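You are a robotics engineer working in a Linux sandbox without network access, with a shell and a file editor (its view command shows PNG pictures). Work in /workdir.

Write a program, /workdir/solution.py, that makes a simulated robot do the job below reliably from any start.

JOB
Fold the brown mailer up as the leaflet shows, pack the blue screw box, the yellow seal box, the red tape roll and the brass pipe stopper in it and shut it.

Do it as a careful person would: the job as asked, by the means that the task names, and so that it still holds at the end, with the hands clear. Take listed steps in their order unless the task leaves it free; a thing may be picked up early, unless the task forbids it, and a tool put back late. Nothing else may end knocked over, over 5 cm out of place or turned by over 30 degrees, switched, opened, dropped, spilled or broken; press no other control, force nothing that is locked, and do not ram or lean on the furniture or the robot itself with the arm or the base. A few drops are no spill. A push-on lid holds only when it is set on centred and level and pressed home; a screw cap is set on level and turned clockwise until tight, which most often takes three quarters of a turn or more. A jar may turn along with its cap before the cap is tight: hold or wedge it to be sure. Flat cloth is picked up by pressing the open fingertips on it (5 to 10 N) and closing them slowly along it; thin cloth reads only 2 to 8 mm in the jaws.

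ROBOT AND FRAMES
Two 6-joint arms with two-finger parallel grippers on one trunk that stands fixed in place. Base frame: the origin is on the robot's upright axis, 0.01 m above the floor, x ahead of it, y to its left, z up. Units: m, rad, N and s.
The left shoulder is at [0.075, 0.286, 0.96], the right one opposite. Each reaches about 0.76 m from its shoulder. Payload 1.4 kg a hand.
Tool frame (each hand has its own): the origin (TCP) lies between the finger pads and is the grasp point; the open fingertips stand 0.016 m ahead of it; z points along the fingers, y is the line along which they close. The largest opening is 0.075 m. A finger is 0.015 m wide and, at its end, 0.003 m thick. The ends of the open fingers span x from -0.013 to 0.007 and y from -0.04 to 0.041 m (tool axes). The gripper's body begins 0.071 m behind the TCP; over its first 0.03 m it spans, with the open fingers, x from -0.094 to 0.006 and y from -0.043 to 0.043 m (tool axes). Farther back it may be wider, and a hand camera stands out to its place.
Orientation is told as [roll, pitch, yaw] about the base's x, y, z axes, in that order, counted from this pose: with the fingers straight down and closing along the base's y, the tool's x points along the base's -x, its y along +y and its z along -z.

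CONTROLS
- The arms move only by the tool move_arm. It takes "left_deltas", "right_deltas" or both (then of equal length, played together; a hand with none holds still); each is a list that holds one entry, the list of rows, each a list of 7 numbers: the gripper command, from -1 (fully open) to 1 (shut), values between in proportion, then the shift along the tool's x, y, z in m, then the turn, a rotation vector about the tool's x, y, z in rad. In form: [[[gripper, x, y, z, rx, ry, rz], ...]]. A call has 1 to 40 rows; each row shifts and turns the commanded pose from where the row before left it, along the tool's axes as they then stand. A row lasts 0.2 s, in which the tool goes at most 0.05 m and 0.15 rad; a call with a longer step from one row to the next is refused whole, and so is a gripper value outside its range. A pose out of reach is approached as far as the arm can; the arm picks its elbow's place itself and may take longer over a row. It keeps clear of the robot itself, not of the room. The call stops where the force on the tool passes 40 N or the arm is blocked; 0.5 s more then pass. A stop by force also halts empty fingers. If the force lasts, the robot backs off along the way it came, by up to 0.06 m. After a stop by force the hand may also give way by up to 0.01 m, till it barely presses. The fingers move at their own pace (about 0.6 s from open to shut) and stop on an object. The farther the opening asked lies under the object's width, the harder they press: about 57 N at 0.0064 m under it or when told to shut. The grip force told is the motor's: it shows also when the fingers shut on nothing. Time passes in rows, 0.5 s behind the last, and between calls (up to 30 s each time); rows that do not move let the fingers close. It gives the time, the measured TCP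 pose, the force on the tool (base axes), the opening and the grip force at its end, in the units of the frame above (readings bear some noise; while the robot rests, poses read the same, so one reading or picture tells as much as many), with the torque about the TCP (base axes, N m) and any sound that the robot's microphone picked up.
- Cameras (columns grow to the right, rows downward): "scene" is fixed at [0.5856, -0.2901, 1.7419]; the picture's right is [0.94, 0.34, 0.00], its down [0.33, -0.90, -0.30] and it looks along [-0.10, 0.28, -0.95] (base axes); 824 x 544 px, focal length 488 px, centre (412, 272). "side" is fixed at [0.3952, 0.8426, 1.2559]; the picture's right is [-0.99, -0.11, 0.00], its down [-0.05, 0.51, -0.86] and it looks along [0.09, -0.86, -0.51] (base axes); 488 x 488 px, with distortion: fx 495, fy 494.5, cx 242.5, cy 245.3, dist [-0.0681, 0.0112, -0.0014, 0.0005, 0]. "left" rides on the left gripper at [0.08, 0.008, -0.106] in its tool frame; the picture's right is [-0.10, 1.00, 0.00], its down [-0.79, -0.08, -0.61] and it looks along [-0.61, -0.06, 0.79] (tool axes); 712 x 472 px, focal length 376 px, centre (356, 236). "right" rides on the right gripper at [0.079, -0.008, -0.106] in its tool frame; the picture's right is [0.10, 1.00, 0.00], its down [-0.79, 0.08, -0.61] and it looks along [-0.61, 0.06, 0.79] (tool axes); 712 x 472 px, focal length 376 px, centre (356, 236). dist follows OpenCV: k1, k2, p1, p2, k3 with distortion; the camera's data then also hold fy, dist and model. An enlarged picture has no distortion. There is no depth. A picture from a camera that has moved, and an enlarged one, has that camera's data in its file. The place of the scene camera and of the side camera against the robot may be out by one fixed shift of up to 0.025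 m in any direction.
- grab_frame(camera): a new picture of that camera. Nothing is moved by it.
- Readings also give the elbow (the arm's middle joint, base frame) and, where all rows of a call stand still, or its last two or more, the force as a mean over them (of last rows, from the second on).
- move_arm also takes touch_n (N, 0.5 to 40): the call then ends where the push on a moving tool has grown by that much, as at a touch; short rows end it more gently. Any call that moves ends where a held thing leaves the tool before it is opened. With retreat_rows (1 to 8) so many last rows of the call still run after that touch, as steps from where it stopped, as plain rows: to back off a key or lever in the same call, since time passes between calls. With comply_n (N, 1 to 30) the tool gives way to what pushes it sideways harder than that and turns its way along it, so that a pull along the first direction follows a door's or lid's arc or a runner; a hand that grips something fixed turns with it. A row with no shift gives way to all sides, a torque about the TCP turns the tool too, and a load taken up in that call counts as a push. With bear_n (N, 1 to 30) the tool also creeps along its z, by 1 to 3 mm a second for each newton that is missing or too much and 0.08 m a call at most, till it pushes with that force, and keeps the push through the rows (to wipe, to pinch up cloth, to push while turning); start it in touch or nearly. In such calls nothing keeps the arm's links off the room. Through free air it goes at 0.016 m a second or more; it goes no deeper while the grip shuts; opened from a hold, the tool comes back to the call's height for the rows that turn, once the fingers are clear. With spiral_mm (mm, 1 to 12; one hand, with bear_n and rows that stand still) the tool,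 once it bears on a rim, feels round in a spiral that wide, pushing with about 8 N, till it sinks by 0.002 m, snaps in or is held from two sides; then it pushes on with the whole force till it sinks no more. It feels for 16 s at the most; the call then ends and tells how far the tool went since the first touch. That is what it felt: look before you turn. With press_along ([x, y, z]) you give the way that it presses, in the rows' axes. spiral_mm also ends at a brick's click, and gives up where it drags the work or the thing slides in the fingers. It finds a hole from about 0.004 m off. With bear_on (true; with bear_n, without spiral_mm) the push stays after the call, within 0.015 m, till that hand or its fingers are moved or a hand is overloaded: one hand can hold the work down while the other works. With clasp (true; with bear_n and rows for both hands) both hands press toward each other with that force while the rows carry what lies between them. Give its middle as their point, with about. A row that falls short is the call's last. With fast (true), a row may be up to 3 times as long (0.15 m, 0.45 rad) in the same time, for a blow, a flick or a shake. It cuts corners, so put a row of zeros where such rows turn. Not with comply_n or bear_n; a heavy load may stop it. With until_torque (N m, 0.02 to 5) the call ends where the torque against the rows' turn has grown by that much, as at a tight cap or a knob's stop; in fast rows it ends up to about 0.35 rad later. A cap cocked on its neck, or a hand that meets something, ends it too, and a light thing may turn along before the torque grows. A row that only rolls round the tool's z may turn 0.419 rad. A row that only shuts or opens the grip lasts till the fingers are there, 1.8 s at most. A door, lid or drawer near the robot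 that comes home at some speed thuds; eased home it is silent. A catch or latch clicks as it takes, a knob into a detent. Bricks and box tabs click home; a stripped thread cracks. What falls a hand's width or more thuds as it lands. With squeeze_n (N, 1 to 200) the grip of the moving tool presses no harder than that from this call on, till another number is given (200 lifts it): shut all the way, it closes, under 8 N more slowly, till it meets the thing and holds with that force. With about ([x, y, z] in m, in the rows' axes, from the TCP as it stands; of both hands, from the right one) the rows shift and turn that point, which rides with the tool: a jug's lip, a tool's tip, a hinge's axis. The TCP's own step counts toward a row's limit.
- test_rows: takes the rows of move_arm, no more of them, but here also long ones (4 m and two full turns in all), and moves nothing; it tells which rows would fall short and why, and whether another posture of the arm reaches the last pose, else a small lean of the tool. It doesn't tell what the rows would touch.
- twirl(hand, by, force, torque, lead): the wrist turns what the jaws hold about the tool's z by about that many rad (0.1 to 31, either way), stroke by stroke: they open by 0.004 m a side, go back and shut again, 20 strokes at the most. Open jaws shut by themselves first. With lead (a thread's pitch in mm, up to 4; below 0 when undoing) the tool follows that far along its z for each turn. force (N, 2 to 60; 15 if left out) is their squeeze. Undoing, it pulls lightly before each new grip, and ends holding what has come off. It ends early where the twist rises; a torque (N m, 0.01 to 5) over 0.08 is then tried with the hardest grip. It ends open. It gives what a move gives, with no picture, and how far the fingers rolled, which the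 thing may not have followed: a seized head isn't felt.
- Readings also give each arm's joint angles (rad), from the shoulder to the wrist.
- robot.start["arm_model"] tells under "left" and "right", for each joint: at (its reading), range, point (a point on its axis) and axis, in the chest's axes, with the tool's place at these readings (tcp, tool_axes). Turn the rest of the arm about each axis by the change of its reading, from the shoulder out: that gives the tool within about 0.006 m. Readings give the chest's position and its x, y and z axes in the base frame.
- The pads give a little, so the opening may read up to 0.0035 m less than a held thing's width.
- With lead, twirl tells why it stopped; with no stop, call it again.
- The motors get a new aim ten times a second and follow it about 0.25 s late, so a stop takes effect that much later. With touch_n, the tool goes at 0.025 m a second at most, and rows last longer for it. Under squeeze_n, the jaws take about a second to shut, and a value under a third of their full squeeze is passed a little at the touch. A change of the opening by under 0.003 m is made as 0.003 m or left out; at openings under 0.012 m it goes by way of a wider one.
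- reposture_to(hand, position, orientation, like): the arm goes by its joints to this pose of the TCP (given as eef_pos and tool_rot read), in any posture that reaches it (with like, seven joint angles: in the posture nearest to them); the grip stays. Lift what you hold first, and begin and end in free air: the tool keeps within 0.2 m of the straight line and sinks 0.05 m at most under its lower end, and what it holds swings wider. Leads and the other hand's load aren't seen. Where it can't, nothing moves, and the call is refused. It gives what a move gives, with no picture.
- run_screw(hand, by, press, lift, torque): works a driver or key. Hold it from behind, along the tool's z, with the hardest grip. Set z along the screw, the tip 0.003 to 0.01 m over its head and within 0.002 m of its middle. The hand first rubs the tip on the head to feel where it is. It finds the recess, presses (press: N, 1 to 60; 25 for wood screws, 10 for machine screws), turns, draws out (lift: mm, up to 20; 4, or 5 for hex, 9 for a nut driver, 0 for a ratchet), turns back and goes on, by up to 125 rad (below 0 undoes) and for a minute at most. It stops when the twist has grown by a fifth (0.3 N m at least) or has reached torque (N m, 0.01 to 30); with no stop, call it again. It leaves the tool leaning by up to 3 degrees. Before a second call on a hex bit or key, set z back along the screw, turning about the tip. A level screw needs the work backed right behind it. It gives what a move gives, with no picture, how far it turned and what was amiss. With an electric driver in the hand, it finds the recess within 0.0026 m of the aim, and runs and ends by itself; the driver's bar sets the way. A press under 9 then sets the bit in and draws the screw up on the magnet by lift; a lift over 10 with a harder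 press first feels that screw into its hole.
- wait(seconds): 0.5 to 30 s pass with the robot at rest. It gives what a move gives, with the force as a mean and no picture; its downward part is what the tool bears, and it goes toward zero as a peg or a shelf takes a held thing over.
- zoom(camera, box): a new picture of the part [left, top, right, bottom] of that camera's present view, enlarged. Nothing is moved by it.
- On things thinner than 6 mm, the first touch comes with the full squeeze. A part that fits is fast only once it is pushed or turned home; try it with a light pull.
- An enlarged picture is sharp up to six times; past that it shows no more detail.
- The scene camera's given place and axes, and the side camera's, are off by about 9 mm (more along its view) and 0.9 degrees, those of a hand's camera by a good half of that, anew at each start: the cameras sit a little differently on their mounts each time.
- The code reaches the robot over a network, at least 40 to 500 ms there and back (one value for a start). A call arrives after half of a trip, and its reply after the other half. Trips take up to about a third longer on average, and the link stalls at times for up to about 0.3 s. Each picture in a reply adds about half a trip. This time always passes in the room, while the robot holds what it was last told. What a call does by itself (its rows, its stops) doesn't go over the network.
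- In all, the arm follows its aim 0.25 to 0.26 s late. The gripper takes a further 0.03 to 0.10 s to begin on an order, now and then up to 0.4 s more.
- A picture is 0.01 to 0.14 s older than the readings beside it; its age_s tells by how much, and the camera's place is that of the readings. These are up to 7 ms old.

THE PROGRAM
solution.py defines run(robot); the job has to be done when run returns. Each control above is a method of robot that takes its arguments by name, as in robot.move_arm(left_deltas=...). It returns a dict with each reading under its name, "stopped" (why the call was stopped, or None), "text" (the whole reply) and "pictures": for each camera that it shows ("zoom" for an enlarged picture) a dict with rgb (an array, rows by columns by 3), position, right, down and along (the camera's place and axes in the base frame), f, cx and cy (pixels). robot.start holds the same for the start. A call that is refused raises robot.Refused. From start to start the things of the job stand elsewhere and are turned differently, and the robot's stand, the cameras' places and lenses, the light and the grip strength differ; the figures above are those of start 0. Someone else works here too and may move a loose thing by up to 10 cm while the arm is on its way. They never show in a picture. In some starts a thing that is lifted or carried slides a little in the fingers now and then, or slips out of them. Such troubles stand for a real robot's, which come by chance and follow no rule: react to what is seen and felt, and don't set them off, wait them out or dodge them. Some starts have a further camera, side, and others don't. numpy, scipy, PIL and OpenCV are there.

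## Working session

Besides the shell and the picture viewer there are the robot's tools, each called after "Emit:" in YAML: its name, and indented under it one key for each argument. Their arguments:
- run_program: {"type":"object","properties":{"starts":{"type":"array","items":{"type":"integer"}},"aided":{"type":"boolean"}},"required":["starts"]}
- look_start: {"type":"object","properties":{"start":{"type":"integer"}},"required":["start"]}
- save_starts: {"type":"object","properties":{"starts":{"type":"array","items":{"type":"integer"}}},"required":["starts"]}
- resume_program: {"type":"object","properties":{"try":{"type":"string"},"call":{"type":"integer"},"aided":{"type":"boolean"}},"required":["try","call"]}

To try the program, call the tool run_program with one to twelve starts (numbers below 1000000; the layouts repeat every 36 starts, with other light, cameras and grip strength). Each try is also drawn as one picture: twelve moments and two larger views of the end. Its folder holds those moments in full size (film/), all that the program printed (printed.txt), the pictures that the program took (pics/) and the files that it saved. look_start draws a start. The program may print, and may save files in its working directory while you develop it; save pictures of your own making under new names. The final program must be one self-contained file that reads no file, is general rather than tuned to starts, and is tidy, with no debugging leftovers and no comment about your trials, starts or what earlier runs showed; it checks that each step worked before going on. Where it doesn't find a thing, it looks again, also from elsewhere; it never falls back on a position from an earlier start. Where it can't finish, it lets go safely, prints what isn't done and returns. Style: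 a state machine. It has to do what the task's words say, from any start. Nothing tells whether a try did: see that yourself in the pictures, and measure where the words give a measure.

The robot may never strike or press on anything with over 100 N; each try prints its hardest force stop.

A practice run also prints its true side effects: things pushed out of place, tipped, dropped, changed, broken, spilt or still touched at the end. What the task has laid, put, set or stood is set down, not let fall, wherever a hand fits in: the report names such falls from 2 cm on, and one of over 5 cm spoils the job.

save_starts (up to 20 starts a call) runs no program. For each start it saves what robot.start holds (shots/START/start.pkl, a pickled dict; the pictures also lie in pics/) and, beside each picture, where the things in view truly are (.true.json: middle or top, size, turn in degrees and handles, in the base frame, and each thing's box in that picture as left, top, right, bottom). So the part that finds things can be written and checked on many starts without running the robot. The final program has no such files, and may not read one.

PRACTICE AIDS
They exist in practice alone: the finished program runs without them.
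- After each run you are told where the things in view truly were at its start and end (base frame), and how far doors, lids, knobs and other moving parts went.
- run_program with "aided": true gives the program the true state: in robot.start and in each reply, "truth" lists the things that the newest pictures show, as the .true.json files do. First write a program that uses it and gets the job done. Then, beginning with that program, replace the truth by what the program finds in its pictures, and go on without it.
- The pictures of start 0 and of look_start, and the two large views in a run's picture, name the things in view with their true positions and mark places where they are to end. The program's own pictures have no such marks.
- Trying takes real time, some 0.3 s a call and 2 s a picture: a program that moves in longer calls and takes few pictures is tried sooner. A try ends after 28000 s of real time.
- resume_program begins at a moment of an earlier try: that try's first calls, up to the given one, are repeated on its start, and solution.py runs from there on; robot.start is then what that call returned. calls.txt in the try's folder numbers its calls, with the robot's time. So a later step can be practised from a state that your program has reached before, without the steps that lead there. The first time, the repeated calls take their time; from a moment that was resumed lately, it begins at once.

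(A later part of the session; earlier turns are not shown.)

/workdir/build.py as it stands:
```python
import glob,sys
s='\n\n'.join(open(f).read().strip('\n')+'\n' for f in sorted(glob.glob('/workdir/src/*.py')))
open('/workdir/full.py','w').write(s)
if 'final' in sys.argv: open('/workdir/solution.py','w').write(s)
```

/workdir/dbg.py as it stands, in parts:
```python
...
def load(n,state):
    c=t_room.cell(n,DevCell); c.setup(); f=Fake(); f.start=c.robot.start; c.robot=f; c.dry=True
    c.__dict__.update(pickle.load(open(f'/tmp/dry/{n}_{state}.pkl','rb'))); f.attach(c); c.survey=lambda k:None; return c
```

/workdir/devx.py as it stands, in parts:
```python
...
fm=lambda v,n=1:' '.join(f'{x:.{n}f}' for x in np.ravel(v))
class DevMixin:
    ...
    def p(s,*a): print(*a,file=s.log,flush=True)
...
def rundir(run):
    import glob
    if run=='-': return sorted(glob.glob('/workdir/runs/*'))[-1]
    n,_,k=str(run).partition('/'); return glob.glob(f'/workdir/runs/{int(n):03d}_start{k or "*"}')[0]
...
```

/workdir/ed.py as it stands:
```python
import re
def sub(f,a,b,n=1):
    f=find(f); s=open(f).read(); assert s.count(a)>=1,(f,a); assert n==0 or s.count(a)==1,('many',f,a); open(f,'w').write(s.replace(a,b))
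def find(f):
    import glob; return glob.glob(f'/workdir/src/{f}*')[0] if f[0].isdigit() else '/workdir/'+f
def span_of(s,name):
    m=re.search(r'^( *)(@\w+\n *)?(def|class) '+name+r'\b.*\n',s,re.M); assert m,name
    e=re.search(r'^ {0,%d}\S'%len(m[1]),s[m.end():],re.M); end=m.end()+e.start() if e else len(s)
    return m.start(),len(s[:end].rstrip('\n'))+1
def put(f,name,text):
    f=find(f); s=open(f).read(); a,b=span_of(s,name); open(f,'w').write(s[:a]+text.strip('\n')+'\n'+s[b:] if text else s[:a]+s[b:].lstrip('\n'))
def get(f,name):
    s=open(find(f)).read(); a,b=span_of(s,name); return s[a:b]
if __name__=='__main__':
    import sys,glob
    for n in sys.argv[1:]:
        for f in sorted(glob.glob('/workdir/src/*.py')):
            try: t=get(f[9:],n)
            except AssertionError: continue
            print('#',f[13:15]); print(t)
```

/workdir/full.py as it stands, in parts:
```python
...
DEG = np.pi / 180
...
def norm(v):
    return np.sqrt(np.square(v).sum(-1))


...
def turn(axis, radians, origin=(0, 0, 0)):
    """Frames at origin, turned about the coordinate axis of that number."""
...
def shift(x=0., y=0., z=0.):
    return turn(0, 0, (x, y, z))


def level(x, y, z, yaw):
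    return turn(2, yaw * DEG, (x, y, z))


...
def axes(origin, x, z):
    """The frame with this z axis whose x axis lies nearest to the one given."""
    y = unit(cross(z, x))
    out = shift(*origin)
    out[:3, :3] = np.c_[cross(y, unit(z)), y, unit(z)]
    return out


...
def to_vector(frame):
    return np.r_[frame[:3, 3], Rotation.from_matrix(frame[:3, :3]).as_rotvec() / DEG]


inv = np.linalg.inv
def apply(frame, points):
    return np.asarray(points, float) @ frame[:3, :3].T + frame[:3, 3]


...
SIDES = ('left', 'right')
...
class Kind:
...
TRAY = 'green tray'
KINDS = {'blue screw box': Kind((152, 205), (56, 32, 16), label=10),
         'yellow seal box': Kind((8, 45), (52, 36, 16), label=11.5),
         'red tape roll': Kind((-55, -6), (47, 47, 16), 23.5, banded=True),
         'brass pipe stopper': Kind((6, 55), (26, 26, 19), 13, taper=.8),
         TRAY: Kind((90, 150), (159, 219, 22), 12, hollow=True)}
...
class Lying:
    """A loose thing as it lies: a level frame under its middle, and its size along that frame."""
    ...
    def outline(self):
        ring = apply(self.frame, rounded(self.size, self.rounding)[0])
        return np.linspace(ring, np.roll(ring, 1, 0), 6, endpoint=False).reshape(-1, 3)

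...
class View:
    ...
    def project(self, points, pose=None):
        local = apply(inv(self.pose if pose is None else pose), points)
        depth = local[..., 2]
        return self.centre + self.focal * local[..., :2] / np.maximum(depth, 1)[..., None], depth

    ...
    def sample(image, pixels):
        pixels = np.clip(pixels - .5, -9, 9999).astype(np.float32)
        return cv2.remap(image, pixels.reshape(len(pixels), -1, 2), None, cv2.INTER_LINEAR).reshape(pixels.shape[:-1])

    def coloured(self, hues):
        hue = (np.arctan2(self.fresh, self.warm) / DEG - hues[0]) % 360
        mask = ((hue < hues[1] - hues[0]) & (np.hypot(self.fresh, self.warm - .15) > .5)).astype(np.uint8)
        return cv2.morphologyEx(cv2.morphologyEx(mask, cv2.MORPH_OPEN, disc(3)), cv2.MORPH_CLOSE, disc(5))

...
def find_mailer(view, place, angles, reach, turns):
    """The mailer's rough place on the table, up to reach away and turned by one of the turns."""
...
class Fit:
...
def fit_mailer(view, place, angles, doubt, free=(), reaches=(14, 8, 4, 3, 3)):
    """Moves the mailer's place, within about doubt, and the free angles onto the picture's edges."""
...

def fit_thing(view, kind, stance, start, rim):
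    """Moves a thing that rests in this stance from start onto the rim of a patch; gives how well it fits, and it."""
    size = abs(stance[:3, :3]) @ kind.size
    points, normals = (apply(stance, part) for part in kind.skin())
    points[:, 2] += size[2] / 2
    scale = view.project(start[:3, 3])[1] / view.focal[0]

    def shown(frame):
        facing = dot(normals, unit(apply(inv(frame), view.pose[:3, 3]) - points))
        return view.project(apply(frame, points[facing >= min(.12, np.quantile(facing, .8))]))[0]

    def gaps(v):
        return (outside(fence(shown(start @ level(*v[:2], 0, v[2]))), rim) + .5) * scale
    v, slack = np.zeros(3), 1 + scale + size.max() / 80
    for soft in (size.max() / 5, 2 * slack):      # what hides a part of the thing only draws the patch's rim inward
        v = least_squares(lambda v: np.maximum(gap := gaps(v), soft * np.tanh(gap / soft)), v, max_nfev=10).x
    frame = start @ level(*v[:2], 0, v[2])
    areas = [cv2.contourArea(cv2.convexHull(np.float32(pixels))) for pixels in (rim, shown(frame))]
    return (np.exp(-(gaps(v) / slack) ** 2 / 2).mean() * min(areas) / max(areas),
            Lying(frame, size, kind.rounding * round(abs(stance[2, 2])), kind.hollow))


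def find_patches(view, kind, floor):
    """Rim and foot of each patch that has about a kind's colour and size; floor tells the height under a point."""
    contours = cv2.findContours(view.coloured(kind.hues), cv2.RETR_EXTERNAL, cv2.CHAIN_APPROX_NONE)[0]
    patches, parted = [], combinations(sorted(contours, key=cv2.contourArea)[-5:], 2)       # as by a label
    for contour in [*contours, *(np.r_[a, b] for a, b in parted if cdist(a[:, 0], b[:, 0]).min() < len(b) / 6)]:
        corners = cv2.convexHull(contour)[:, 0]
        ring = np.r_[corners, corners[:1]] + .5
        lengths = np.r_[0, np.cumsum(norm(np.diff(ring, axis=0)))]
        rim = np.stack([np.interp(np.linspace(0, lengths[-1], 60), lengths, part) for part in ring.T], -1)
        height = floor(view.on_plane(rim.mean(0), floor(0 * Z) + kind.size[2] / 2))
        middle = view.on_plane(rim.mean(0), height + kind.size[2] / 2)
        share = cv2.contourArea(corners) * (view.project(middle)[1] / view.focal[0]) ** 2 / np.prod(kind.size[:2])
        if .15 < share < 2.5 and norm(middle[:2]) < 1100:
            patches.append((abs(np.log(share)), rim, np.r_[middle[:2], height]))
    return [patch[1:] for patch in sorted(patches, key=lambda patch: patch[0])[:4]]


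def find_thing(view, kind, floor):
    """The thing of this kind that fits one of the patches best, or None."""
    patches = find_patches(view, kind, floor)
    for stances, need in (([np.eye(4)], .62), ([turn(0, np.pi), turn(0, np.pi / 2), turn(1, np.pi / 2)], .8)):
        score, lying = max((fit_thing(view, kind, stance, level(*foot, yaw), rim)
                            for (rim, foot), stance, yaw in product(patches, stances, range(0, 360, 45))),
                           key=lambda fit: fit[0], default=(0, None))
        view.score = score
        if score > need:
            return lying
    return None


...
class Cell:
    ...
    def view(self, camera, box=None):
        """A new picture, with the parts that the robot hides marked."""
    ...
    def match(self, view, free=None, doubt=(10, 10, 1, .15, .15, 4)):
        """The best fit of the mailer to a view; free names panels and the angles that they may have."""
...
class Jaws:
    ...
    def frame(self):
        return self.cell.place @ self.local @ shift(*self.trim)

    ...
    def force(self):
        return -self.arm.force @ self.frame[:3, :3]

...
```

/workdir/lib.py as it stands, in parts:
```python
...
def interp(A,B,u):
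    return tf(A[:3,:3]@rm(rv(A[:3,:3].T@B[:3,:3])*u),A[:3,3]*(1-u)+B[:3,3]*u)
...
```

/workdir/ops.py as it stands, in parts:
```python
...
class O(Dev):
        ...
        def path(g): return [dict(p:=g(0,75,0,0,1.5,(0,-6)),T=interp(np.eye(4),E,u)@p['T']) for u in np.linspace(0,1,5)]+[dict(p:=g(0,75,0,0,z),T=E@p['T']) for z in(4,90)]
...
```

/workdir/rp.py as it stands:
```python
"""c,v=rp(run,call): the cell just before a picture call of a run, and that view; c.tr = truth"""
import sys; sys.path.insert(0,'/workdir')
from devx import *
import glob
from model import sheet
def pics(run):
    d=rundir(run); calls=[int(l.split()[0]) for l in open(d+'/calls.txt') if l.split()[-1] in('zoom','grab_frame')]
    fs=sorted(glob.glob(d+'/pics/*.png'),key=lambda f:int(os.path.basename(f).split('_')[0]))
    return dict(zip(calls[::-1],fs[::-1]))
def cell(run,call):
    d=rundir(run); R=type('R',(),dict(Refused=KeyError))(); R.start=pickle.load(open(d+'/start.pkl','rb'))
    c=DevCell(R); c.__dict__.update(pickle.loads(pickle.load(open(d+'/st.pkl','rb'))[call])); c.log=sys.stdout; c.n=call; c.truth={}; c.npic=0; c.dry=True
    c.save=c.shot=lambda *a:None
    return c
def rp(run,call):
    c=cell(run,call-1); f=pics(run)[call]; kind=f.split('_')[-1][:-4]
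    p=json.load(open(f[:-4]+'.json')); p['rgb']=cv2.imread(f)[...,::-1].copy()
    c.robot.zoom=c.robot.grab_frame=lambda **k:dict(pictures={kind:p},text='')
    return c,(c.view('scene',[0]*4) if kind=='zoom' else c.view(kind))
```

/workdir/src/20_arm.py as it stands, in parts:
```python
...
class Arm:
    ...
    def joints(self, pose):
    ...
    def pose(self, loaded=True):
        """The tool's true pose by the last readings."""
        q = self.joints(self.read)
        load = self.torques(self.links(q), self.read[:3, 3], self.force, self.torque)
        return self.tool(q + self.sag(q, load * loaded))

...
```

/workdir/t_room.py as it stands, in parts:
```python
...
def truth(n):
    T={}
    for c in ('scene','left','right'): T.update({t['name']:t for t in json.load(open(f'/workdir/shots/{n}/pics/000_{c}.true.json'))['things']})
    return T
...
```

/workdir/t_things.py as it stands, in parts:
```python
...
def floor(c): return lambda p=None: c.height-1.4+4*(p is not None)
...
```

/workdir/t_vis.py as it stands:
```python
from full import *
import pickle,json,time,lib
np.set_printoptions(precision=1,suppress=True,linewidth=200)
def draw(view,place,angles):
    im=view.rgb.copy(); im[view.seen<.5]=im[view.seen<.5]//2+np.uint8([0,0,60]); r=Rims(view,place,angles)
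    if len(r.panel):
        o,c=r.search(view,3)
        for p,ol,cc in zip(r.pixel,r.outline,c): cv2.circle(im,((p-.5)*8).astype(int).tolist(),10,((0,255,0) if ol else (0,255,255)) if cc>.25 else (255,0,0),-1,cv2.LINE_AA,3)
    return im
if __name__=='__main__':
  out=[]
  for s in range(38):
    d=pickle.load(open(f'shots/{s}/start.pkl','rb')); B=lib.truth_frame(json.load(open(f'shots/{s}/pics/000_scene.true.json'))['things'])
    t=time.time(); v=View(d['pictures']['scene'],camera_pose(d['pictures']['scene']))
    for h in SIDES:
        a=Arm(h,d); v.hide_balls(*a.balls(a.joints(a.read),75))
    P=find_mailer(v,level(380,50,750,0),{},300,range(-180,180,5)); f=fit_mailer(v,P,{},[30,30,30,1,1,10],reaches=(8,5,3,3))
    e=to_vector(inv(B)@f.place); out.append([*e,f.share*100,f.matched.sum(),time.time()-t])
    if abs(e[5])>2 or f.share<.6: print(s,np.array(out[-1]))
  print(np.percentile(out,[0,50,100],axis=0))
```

View /workdir/pics/m.png

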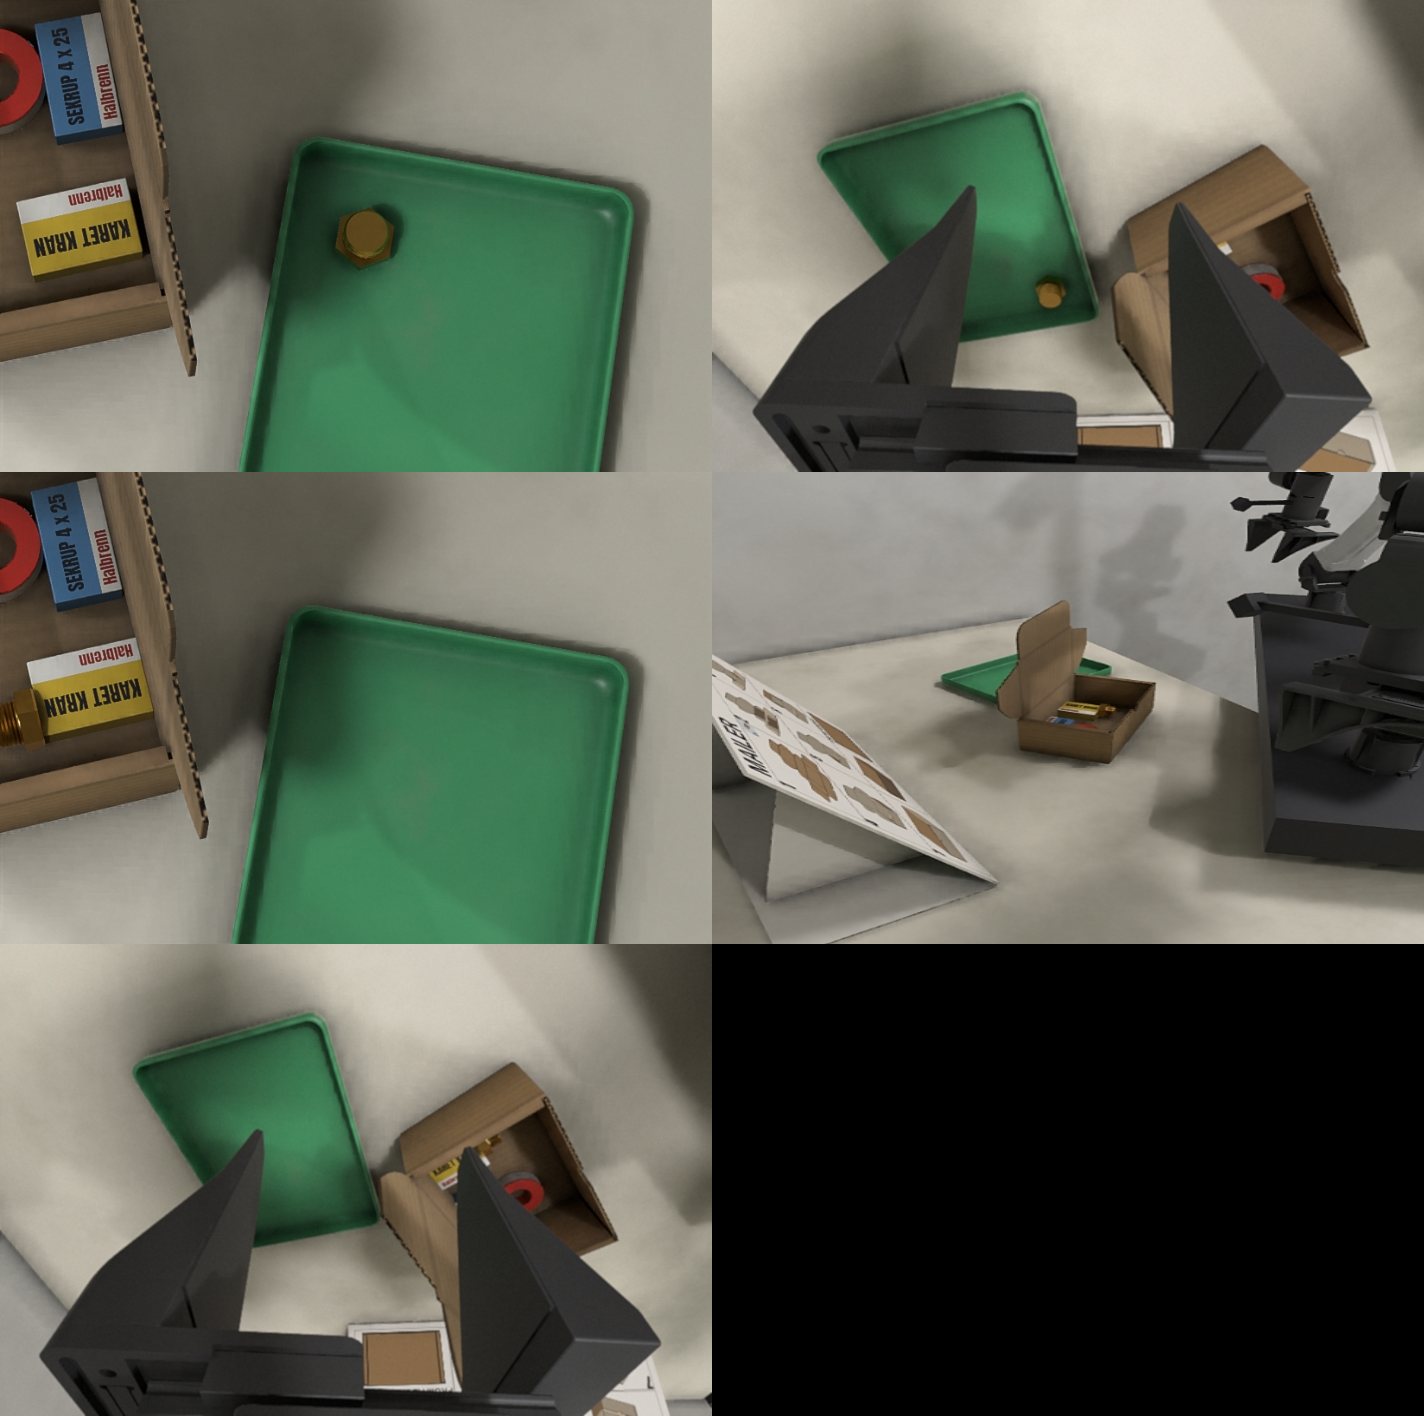

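```bash
cd /workdir && cat > /tmp/gr.py <<'E'
import sys; sys.path.insert(0,'/workdir')
from rp import *
import re
for run in sys.argv[1:]:
    d=rundir(run); st=pickle.load(open(d+'/st.pkl','rb')); L=open(d+'/log.txt').read().split('\n'); print(run,[l[:14] for l in L if l.startswith('survey')][-1:])
    for i,l in enumerate(L):
        if l.startswith('grip'):
            w=l.split(); name=' '.join(w[1:4]); side=w[4]; dd=np.array(w[-3:],float)
            m=[re.match(r'V(\d+) c(\d+)',x) for x in L[:i] if x.startswith('V')][-1]; T=pickle.load(open(d+f'/r{m[1]}.pkl','rb'))['truth']
            k=int(m[2])
            while abs(pickle.loads(st[k])['arms'][side].width-float(w[8]))>.06: k+=1
            s=pickle.loads(st[k]); a=s['arms'][side]; P=a.pose(); tip=apply(P,a.tip); F=axes(tip,-P[:3,1]*[1,1,0],Z); F=F@turn(2,np.pi*(dot(F[:3,1],P[:3,2])<0))
            sc=s['things'][name].frame[:3,3]; out=f'{w[1]:6s} {side[0]}{w[5]} w{w[8]} scene {fm(apply(inv(F),sc))} hand {fm(apply(inv(F),sc+dd)[:2])}'
            if name in T and 'brown mailer' in T:
                t=T['brown mailer']; G=s['place']@inv(level(*np.array(t['centre'])*1000,t['yaw'])); out+=f' true {fm(apply(inv(F)@G,np.array(T[name]["centre"])*1000))}'
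            print('  ',out)
E
python3 /tmp/gr.py 94/39 94/41 94/64 93/48 93/53; grep -h " set \[" runs/093_start{48,53}/log.txt runs/094_start41/log.txt | sed 's/ [lr][iw][wt][0-9]*//g' | cut -c1-170
```

```text
94/39 ['survey [7, 6] ']
   blue   r22 w55.2 scene -2.3 4.7 -4.9 hand -2.2 2.5 true -2.9 4.4 2.4
   yellow l38 w35.3 scene -6.2 3.4 -6.0 hand -6.2 3.4 true -6.1 3.3 1.3
   red    r22 w45.5 scene -4.7 5.7 -7.0 hand -2.6 1.2 true -4.7 7.3 0.3
   brass  r22 w18.4 scene -3.4 4.2 -5.4 hand -1.2 1.9 true -3.4 4.3 4.0
94/41 ['survey [6, 6] ']
   blue   r30 w31.0 scene -3.2 -0.6 -6.7 hand -0.5 0.4 true -1.9 2.4 0.6
   yellow r30 w35.1 scene -2.2 -0.7 -4.1 hand 0.3 2.6 true -0.1 0.9 3.3
   red    r22 w46.5 scene -4.4 3.2 -4.7 hand -0.0 -0.7 true -0.3 2.6 2.6
   brass  r38 w24.4 scene 0.4 1.9 -6.8 hand 0.4 0.4 true 1.6 -0.1 2.5
94/64 ['survey [6, 5] ']
   blue   l22 w31.2 scene -1.4 3.4 -4.8 hand -0.8 2.6 true -1.9 1.2 3.6
   yellow l30 w50.8 scene -6.2 -2.2 -7.5 hand -3.3 -1.1 true -4.0 -2.1 0.6
   red    l22 w45.2 scene 0.6 2.9 -6.2 hand 0.6 2.9 true -0.0 1.5 2.1
   brass  l30 w24.4 scene -7.7 -0.4 -7.1 hand -4.7 0.6 true -5.1 -0.4 3.3
93/48 ['survey [8, 8] ']
   blue   r38 w31.1 scene 1.0 3.5 -7.2 hand -0.1 -0.8 true -0.9 2.8 0.5
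   yellow r38 w34.7 scene -0.5 2.9 -7.5 hand -0.5 -1.1 true -2.6 2.8 0.1
   red    r22 w47.1 scene 0.9 0.9 -5.8 hand 2.4 -3.4 true 2.4 -0.8 1.6
   brass  r38 w19.3 scene -1.4 1.3 -8.8 hand 3.0 -1.3 true 1.3 -0.4 0.7
93/53 ['survey [7, 6] ']
   blue   r38 w31.2 scene -13.1 0.2 -6.3 hand -0.4 -0.2 true -6.0 4.2 2.3
   yellow r22 w51.1 scene -4.3 15.1 -2.8 hand -2.5 2.1 true -2.5 4.2 5.7
   red    r22 w47.2 scene -2.1 -3.6 -4.1 hand 1.9 -1.7 true 0.0 -3.0 4.4
   brass  r30 w24.2 scene -5.3 -4.8 -4.5 hand -0.4 -1.3 true -2.4 -3.5 6.0
S58 c365 set [-44.  23.   0.] 2  @8 6 -1 y-1 t0 blue:-46 23 9/1/0
S60 c378 set [42. 25.  0.] 3 @8 5 -1 y-1 t0 blue:-46 23 9/1/0 yellow:41 28 9/2/0
S62 c391 set [  0.  -22.5   0. ] 3 @7 5 -0 y-1 t0 blue:-46 23 9/1/0 yellow:41 28 9/2/0 red:-1 -23 9/32/0
S64 c404 set [ 0. 38.  0.] 7 @7 5 -0 y-1 t0 blue:-46 23 9/1/0 yellow:41 28 9/2/0 red:-1 -23 9/32/0 brass:-2 41 11/-35/0
S58 c368 set [-44.  23.   0.] 2  @-9 3 1 y0 t0 blue:-44 24 10/1/0
S60 c381 set [34. 33.  0.] 23 @-8 2 1 y1 t0 blue:-44 23 10/0/0 yellow:36 35 10/-1/0
S62 c394 set [ 36.5 -17.5   0. ] 1 @-8 2 1 y1 t0 blue:-44 23 10/0/0 yellow:36 35 10/-1/0 red:38 -20 10/30/0
S64 c407 set [-47.  -29.4   0. ] 12  @-8 2 1 y1 t0 blue:-44 23 10/0/0 yellow:36 35 10/-1/0 red:38 -20 10/30/0 brass:-46 -33 12/1/0
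S61 c385 set [-44.  23.   0.] 10 @9 -5 -1 y-1 t0 blue:-42 24 9/-1/0
S63 c398 set [42. 25.  0.] 11 @9 -5 -1 y-1 t0 blue:-42 24 9/-1/0 yellow:44 25 9/2/0
S65 c411 set [  0.  -22.5   0. ] 3 @9 -5 -1 y-1 t0 blue:-42 24 9/-1/0 yellow:44 25 9/2/0 red:2 -20 9/7/0
S67 c424 set [ 0. 38.  0.] 7 @9 -5 -1 y-1 t0 blue:-42 24 9/-1/0 yellow:45 25 9/2/0 red:2 -20 9/7/0 brass:2 41 11/-31/0
```

```bash
cd /workdir && cat > tr.py <<'E'
"""tr.py RUN SIDE first last : tips, forces"""
import sys; sys.path.insert(0,'/workdir')
from devx import *
d=rundir(sys.argv[1]); st=pickle.load(open(d+'/st.pkl','rb')); calls={int(l.split()[0]):l.split() for l in open(d+'/calls.txt') if l[0].isdigit()}
for k in range(int(sys.argv[3]),int(sys.argv[4])+1):
    if calls.get(k,[''])[-1] in('zoom','grab_frame'): continue
    s=pickle.loads(st[k])
    for h in SIDES:
        if h[0] in sys.argv[2]:
            a=s['arms'][h]; P=inv(s['place'])@a.pose()
            print(k,h[0],'F',fm(a.force@s['place'][:3,:3],0),'w',fm(a.width),'tip',fm(apply(P,a.tip),1),'z',fm(P[:3,2],2),'q',fm(a.joints(a.read)/DEG,0),'dq',fm((a.joints(a.order)-a.joints(a.read))/DEG,0))
E
python3 tr.py 94/64 l 324 331; python3 tr.py 94/64 l 337 340; python3 tr.py 94/64 r 497 512; grep -A6 "== 496" runs/094_start64/log.txt | cut -c1-100;  python3 - <<'E'
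import sys; sys.path.insert(0,'/workdir')
from rp import *
P=pics('94/64')
ims=[cv2.imread(P[k]) for k in (327,331,506,508) if k in P]
ims=[cv2.resize(i,(712,472)) for i in ims]
cv2.imwrite('pics/m.png',np.vstack([np.hstack(ims[i:i+2]) for i in range(0,len(ims),2)]))
E
```

```text
324 l F 1 2 -1 w 59.6 tip -89.0 46.3 92.0 z 0.00 0.25 -0.97 q 15 30 93 41 93 18 dq -0 -0 0 -1 0 0
325 l F -1 1 2 w 2.0 tip -90.9 59.0 38.9 z -0.00 0.03 -1.00 q 13 49 75 53 89 16 dq -0 0 -0 -0 -0 0
326 l F 1 6 21 w 2.0 tip -87.5 28.6 29.5 z 0.02 0.79 -0.61 q 24 23 146 -37 110 18 dq 0 2 1 13 -2 -0
328 l F 1 8 22 w 2.4 tip -85.6 32.0 30.2 z 0.02 0.83 -0.56 q 25 25 148 -45 112 17 dq 0 1 1 14 -2 0
330 l F 0 5 29 w 2.4 tip -86.0 34.5 32.8 z 0.02 0.89 -0.46 q 27 30 152 -59 116 15 dq 0 2 1 15 -3 0
337 l F -0 -1 -1 w 60.0 tip -90.1 44.3 89.5 z 0.00 0.25 -0.97 q 16 28 97 40 93 19 dq 0 -0 0 -0 1 0
338 l F 1 2 3 w 2.0 tip -90.6 60.7 38.6 z 0.00 -0.03 -1.00 q 12 51 72 57 87 16 dq 0 0 -0 0 0 0
339 l F 1 2 20 w 2.0 tip -88.8 26.1 27.1 z 0.01 0.74 -0.67 q 25 21 144 -28 109 20 dq -0 1 1 12 -3 -0
497 r F -1 0 -0 w 75.2 tip 330.3 -622.1 211.5 z 0.16 -0.07 -0.99 q -64 -38 130 77 90 81 dq -1 0 -0 0 -0 -1
499 r F 0 -2 1 w 24.4 tip 199.2 -176.6 71.0 z -0.00 0.00 -1.00 q 49 43 76 59 89 -78 dq -0 -0 0 -0 0 -0
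500 r F -0 1 -1 w 24.4 tip 176.9 -166.2 61.7 z -0.00 0.01 -1.00 q 51 46 75 59 89 -82 dq 0 -0 1 -0 0 -0
501 r F 0 0 -0 w 2.8 tip 176.9 -168.0 6.7 z -0.00 0.00 -1.00 q 51 50 79 49 89 -82 dq -0 -0 1 -0 0 -0
502 r F 0 -2 -0 w 2.8 tip 353.2 -126.5 4.6 z -0.01 -0.01 -1.00 q 31 66 50 64 89 -103 dq 0 -1 1 -1 0 0
503 r F -0 -1 -0 w 23.6 tip 352.1 -124.6 58.7 z -0.01 -0.00 -1.00 q 31 62 44 73 89 -103 dq 0 -0 0 0 0 0
504 r F 0 0 0 w 74.8 tip 360.3 -603.5 232.3 z 0.15 -0.03 -0.99 q -52 -25 119 76 90 56 dq -0 -0 -0 0 -0 0
505 r F -0 -0 -0 w 74.8 tip 332.3 -624.0 213.5 z 0.16 -0.07 -0.98 q -64 -38 129 77 90 80 dq -1 -0 0 0 -0 0
509 r F -0 1 -0 w 24.0 tip 412.2 -209.8 117.8 z 0.00 0.03 -1.00 q 21 47 60 71 89 -77 dq -0 -0 0 0 0 -0
510 r F -1 -1 0 w 24.0 tip 321.9 -124.8 60.1 z -0.01 -0.00 -1.00 q 34 59 50 70 89 -101 dq -0 -0 -0 0 0 -0
511 r F -2 -1 10 w 0.0 tip 325.9 -121.6 17.1 z 0.02 0.01 -1.00 q 34 62 55 61 90 -101 dq -0 1 1 -1 -1 -0
== 496 return_tray
tray 478 29 -> 635 -63 right 0 0.26
 lag 2 2 -0 |
!! 506 the tray did not come along
   at return_tray draw_tray
S73 c507 failed liw94 lwt86 rwt87 @8 6 -3 y-0 t0 blue:-45 20 10/-3/0 yellow:33 31 10/1/0 red:35 -21 
== 507 return_tray
```

View /workdir/pics/m.png

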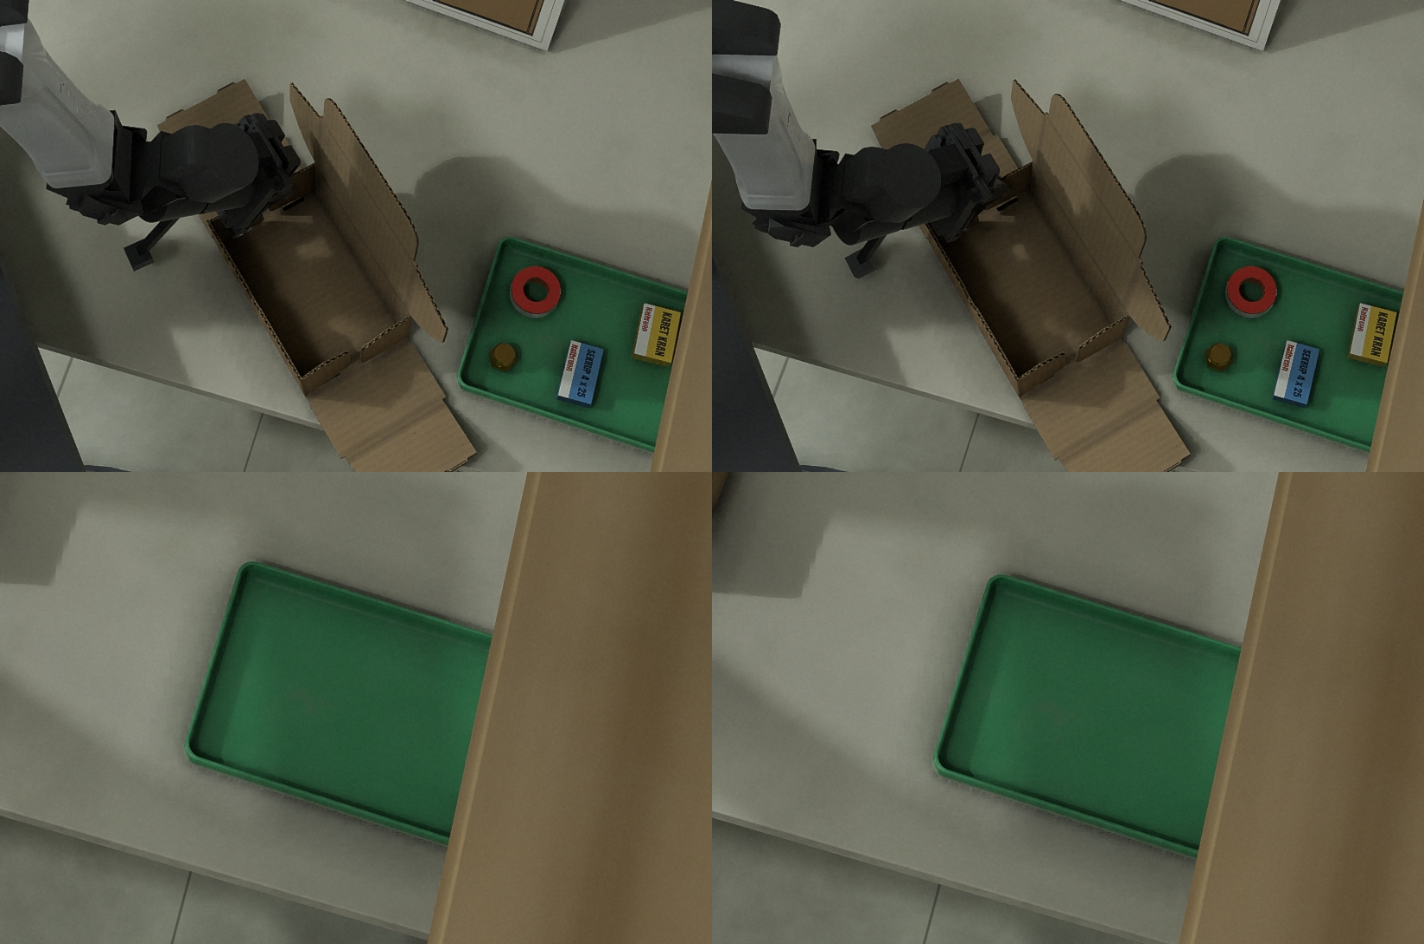

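```bash
cd /workdir && cat t_things.py | head -40; python3 - <<'E'
from ed import *
# tray / label ambiguity
sub('40','''"""Moves a thing that rests in this stance from start onto the rim of a patch; gives how well it fits, and it."""''','''"""Moves a thing that rests in this stance from start onto the rim of a patch.

    Gives how likely it lies so, how well its outline fits, and the thing.
    """''')
sub('40','''    return (np.exp(-(gaps(v) / slack) ** 2 / 2).mean() * min(areas) / max(areas),
            Lying(frame, size, kind.rounding * round(abs(stance[2, 2])), kind.hollow))''','''    score = np.exp(-(gaps(v) / slack) ** 2 / 2).mean() * min(areas) / max(areas)
    lying = Lying(frame, size, kind.rounding * round(abs(stance[2, 2])), kind.hollow)
    top = spread(view.project(replace(lying, size=size - 5).outline() + size[2] * Z)[0])
    own, ground, shows = (np.stack([view.sample(view.warm, pixels), view.sample(view.fresh, pixels)], -1)
                          for pixels in (*(rim + k * (rim - rim.mean(0)) for k in (-.15, .2)), top))
    bare = norm(shows - np.median(ground, 0)) < .3 * norm(np.median(own, 0) - np.median(ground, 0))
    return score - bare.mean() / 2, score, lying''')
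sub('40','''def fit_thing(''','''def spread(corners):
    """Points evenly spread round a polygon."""
    ring = np.r_[corners, corners[:1]]
    lengths = np.r_[0, np.cumsum(norm(np.diff(ring, axis=0)))]
    return np.stack([np.interp(np.linspace(0, lengths[-1], 60), lengths, part) for part in ring.T], -1)


def fit_thing(''')
sub('40','''        ring = np.r_[corners, corners[:1]] + .5
        lengths = np.r_[0, np.cumsum(norm(np.diff(ring, axis=0)))]
        rim = np.stack([np.interp(np.linspace(0, lengths[-1], 60), lengths, part) for part in ring.T], -1)
''','''        rim = spread(corners + .5)
''')
sub('40','''        score, lying = max((fit_thing(view, kind, stance, level(*foot, yaw), rim)
                            for (rim, foot), stance, yaw in product(patches, stances, range(0, 360, 45))),
                           key=lambda fit: fit[0], default=(0, None))''','''        _, score, lying = max((fit_thing(view, kind, stance, level(*foot, yaw) @ shift(y=kind.size[1] / 12), rim)
                               for (rim, foot), stance, yaw in product(patches, stances, range(0, 360, 45))),
                              key=lambda fit: fit[0], default=(0, 0, None))''')
s=open(find('40')).read().replace('spread(','evenly('); open(find('40'),'w').write(s)
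E
python3 build.py; cat > /tmp/t2.py <<'E'
import sys; sys.path.insert(0,'/workdir')
from rp import *
for run,k,n in (('94/64',506,TRAY),('94/64',508,TRAY),('94/64',518,TRAY)):
    c,v=rp(run,k); t=find_thing(v,KINDS[n],c.floor(n)); print(fm(v.score,2),fm(to_vector(t.frame)[[0,1,5]],0))
E
python3 /tmp/t2.py
```

```text
from t_room import *
from pic import load
import time
def floor(c): return lambda p=None: c.height-1.4+4*(p is not None)
T=truth(33)
for i in (0,2,3,4):
    v,k=load(74,i); out=[]
    for n,kind in KINDS.items():
        t=time.time(); l=find_thing(v,kind,lambda p=None:753.8+4*(n!=TRAY)); tr=T.get(n,dict(centre=[.586,-.259],yaw=118))
        out.append(f'{n[:4]} -' if l is None else f"{n[:4]} {l.score:.2f} {(l.frame[:2,3]-np.array(tr['centre'][:2])*1000).round()} {(heading(l.frame)-tr['yaw']+90)%180-90:.0f} h{l.size[2]:.0f} {time.time()-t:.1f}s")
    print(i,' | '.join(out))
W={}
for s in range(36):
    c=cell(s); v=c.view('scene'); T=truth(s); f=fit_mailer(v,find_mailer(v,c.place,{},45,range(-4,5,2)),{},(30,30,30,1,1,10),(),(8,4,3,3)); v.pose=c.place@inv(f.place)@v.pose; out=[]
    for n,kind in KINDS.items():
        l=find_thing(v,kind,lambda p=None:c.height-1.4+4*(n!=TRAY))
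        out.append('-' if l is None else f'{l.score:.2f}'+(f"/{norm(l.frame[:2,3]-np.array(T[n]['centre'][:2])*1000):.0f}" if n in T else '')+(f"/{(heading(l.frame)-T[n]['yaw']+90)%180-90:.0f}" if 'box' in n else ''))
    W[s]=(l,fence(find_leaflet(v,c.place)),find_leaflet(v,c.place)[::50]); print(s,*out,end=' || ' if s%2==0 else '\n')
pickle.dump(W,open('rooms.pkl','wb'))
0.65 633 -60 -132
0.65 633 -59 -132
0.63 640 -58 -134
```

```bash
cd /workdir && cat > /tmp/t3.py <<'E'
import sys; sys.path.insert(0,'/workdir')
from rp import *
import re
for run in sys.argv[1:]:
    d=rundir(run); L=open(d+'/log.txt').read().split('\n'); P=pics(run); out=run
    for i,l in enumerate(L):
        if l.startswith('grip'):
            w=l.split(); name=' '.join(w[1:4])
            m=[re.match(r'V(\d+) c(\d+)',x) for x in L[:i] if x.startswith('V')][-1]; T=pickle.load(open(d+f'/r{m[1]}.pkl','rb'))['truth']; out+=' | '+w[1][:3]
            for k in [k for k in sorted(P) if k>int(m[2])][:2]:
                c,v=rp(run,k); t=T['brown mailer']; G=c.place@inv(level(*np.array(t['centre'])*1000,t['yaw'])); l=find_thing(v,KINDS[name],c.floor(name))
                out+=f' {v.score:.2f}/'+('-' if l is None else f'{norm((apply(G,np.array(T[name]["centre"])*1000)-l.frame[:3,3])[:2]):.0f}')
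    print(out)
E
python3 /tmp/t3.py 94/39 94/41 94/64 93/48 93/53; cat > /tmp/t4.py <<'E'
import sys; sys.path.insert(0,'/workdir')
from t_room import *
for s in range(36):
    c=cell(s); v=c.view('scene'); T=truth(s); f=fit_mailer(v,find_mailer(v,c.place,{},45,range(-4,5,2)),{},(30,30,30,1,1,10),(),(8,4,3,3)); v.pose=c.place@inv(f.place)@v.pose; out=[]
    old=pickle.load(open('rooms.pkl','rb'))[s][0]
    for n,kind in KINDS.items():
        l=find_thing(v,kind,lambda p=None:c.height-1.4+4*(n!=TRAY))
        out.append('-' if l is None else (f"{norm(l.frame[:2,3]-np.array(T[n]['centre'][:2])*1000):.0f}" if n in T else f'T{v.score:.2f}/{norm(l.frame[:2,3]-old.frame[:2,3]):.0f}' if n==TRAY else '?'))
    print(f'{s}:',*out,end=' | ' if s%4<3 else '\n')
E
python3 /tmp/t4.py
```

```text
94/39 | blu 0.96/1 0.97/2 | yel 0.95/0 0.33/- | red 0.89/2 0.97/7 | bra 0.69/0 0.84/3
94/41 | blu 0.97/3 0.34/- | yel 0.88/3 0.94/1 | red 0.86/4 0.95/3 | bra 0.72/2 0.89/2
94/64 | blu 0.99/2 0.98/2 | yel 0.98/2 0.93/1 | red 0.88/2 0.93/1 | bra 0.69/3 0.77/1
93/48 | blu 0.78/2 0.82/4 | yel 0.96/2 0.70/3 | red 0.91/2 0.97/2 | bra 0.65/3 0.83/2
93/53 | blu 0.61/- 0.77/4 | yel 0.94/2 0.86/2 | red 0.91/2 0.97/2 | bra 0.95/3 0.74/3
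0: 0 12 2 2 T0.95/0 | 1: 5 5 4 3 T0.88/0 | 2: 4 1 3 4 T0.87/0 | 3: 1 - 3 1 T0.82/0
4: 5 - 3 4 T0.83/0 | 5: 3 3 4 - T0.90/0 | 6: 6 5 4 6 T0.88/0 | 7: 3 8 2 1 T0.90/0
8: 1 - 4 - T0.85/0 | 9: 2 3 3 1 T0.92/0 | 10: 10 14 2 2 T0.93/0 | 11: 2 3 3 1 T0.91/0
12: 2 3 2 2 T0.95/0 | 13: 1 1 1 - T0.83/0 | 14: 10 15 3 4 T0.97/0 | 15: 14 4 1 2 T0.94/0
16: 11 12 1 1 T0.96/0 | 17: 2 5 2 2 T0.93/0 | 18: 1 1 2 1 T0.92/0 | 19: 3 5 4 2 T0.87/0
20: 2 3 2 2 T0.88/0 | 21: 0 - 3 1 T0.92/0 | 22: 1 - 1 1 T0.91/0 | 23: 2 - 2 2 T0.92/0
24: 3 8 2 2 T0.90/0 | 25: 3 3 3 3 T0.91/0 | 26: 3 3 3 2 T0.95/0 | 27: 4 4 3 - T0.87/0
28: 3 - 3 2 T0.89/0 | 29: 6 6 3 3 T0.88/0 | 30: 10 2 1 3 T0.82/0 | 31: 2 3 1 1 T0.95/0
32: 1 15 1 1 T0.93/0 | 33: 4 - 1 0 T0.91/0 | 34: 3 4 5 - T0.85/0 | 35: 5 13 4 3 T0.83/0
```

```bash
cd /workdir && cat > /tmp/t5.py <<'E'
import sys; sys.path.insert(0,'/workdir')
from rp import *
import re
V=[]
for run in '94/39 94/41 94/64 93/48 93/53'.split():
    d=rundir(run); L=open(d+'/log.txt').read().split('\n'); P=pics(run)
    for i,l in enumerate(L):
        if l.startswith('grip brass'):
            m=[re.match(r'V(\d+) c(\d+)',x) for x in L[:i] if x.startswith('V')][-1]
            V+=[rp(run,k) for k in [k for k in sorted(P) if k>int(m[2])][:2]]
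name=GOODS[3]; ims=[]
for c,v in V:
    l=find_thing(v,KINDS[name],c.floor(name)); p,z=v.project(l.frame[:3,3]+9*Z); r=int(28*v.focal[0]/z); p=p.astype(int); im=v.rgb.copy()
    sl=np.s_[p[1]-r:p[1]+r,p[0]-r:p[0]+r]; im=cv2.resize(im[sl],(140,140)); mk=cv2.resize(v.coloured(KINDS[name].hues)[sl]*255,(140,140))
    ims.append(np.vstack([im[...,::-1],np.dstack([mk]*3)]))
cv2.imwrite('pics/m.png',np.hstack(ims))
for size,tap in ((26,.8),(28,.75),(24,.85),(25,.82),(27,.75)):
    k=Kind((6,55),(size,size,19),size/2,taper=tap); out=[]
    for c,v in V: find_thing(v,k,c.floor(name)); out.append(v.score)
    print(size,fm(out,2))
E
python3 /tmp/t5.py
```

```text
26 0.69 0.84 0.72 0.89 0.69 0.77 0.65 0.83 0.95 0.74
28 0.75 0.77 0.63 0.84 0.68 0.69 0.71 0.77 0.79 0.66
24 0.78 0.89 0.80 0.92 0.80 0.84 0.77 0.87 0.66 0.81
25 0.64 0.87 0.76 0.91 0.70 0.81 0.89 0.86 0.82 0.78
27 0.69 0.83 0.70 0.89 0.68 0.76 0.65 0.82 0.87 0.73
```

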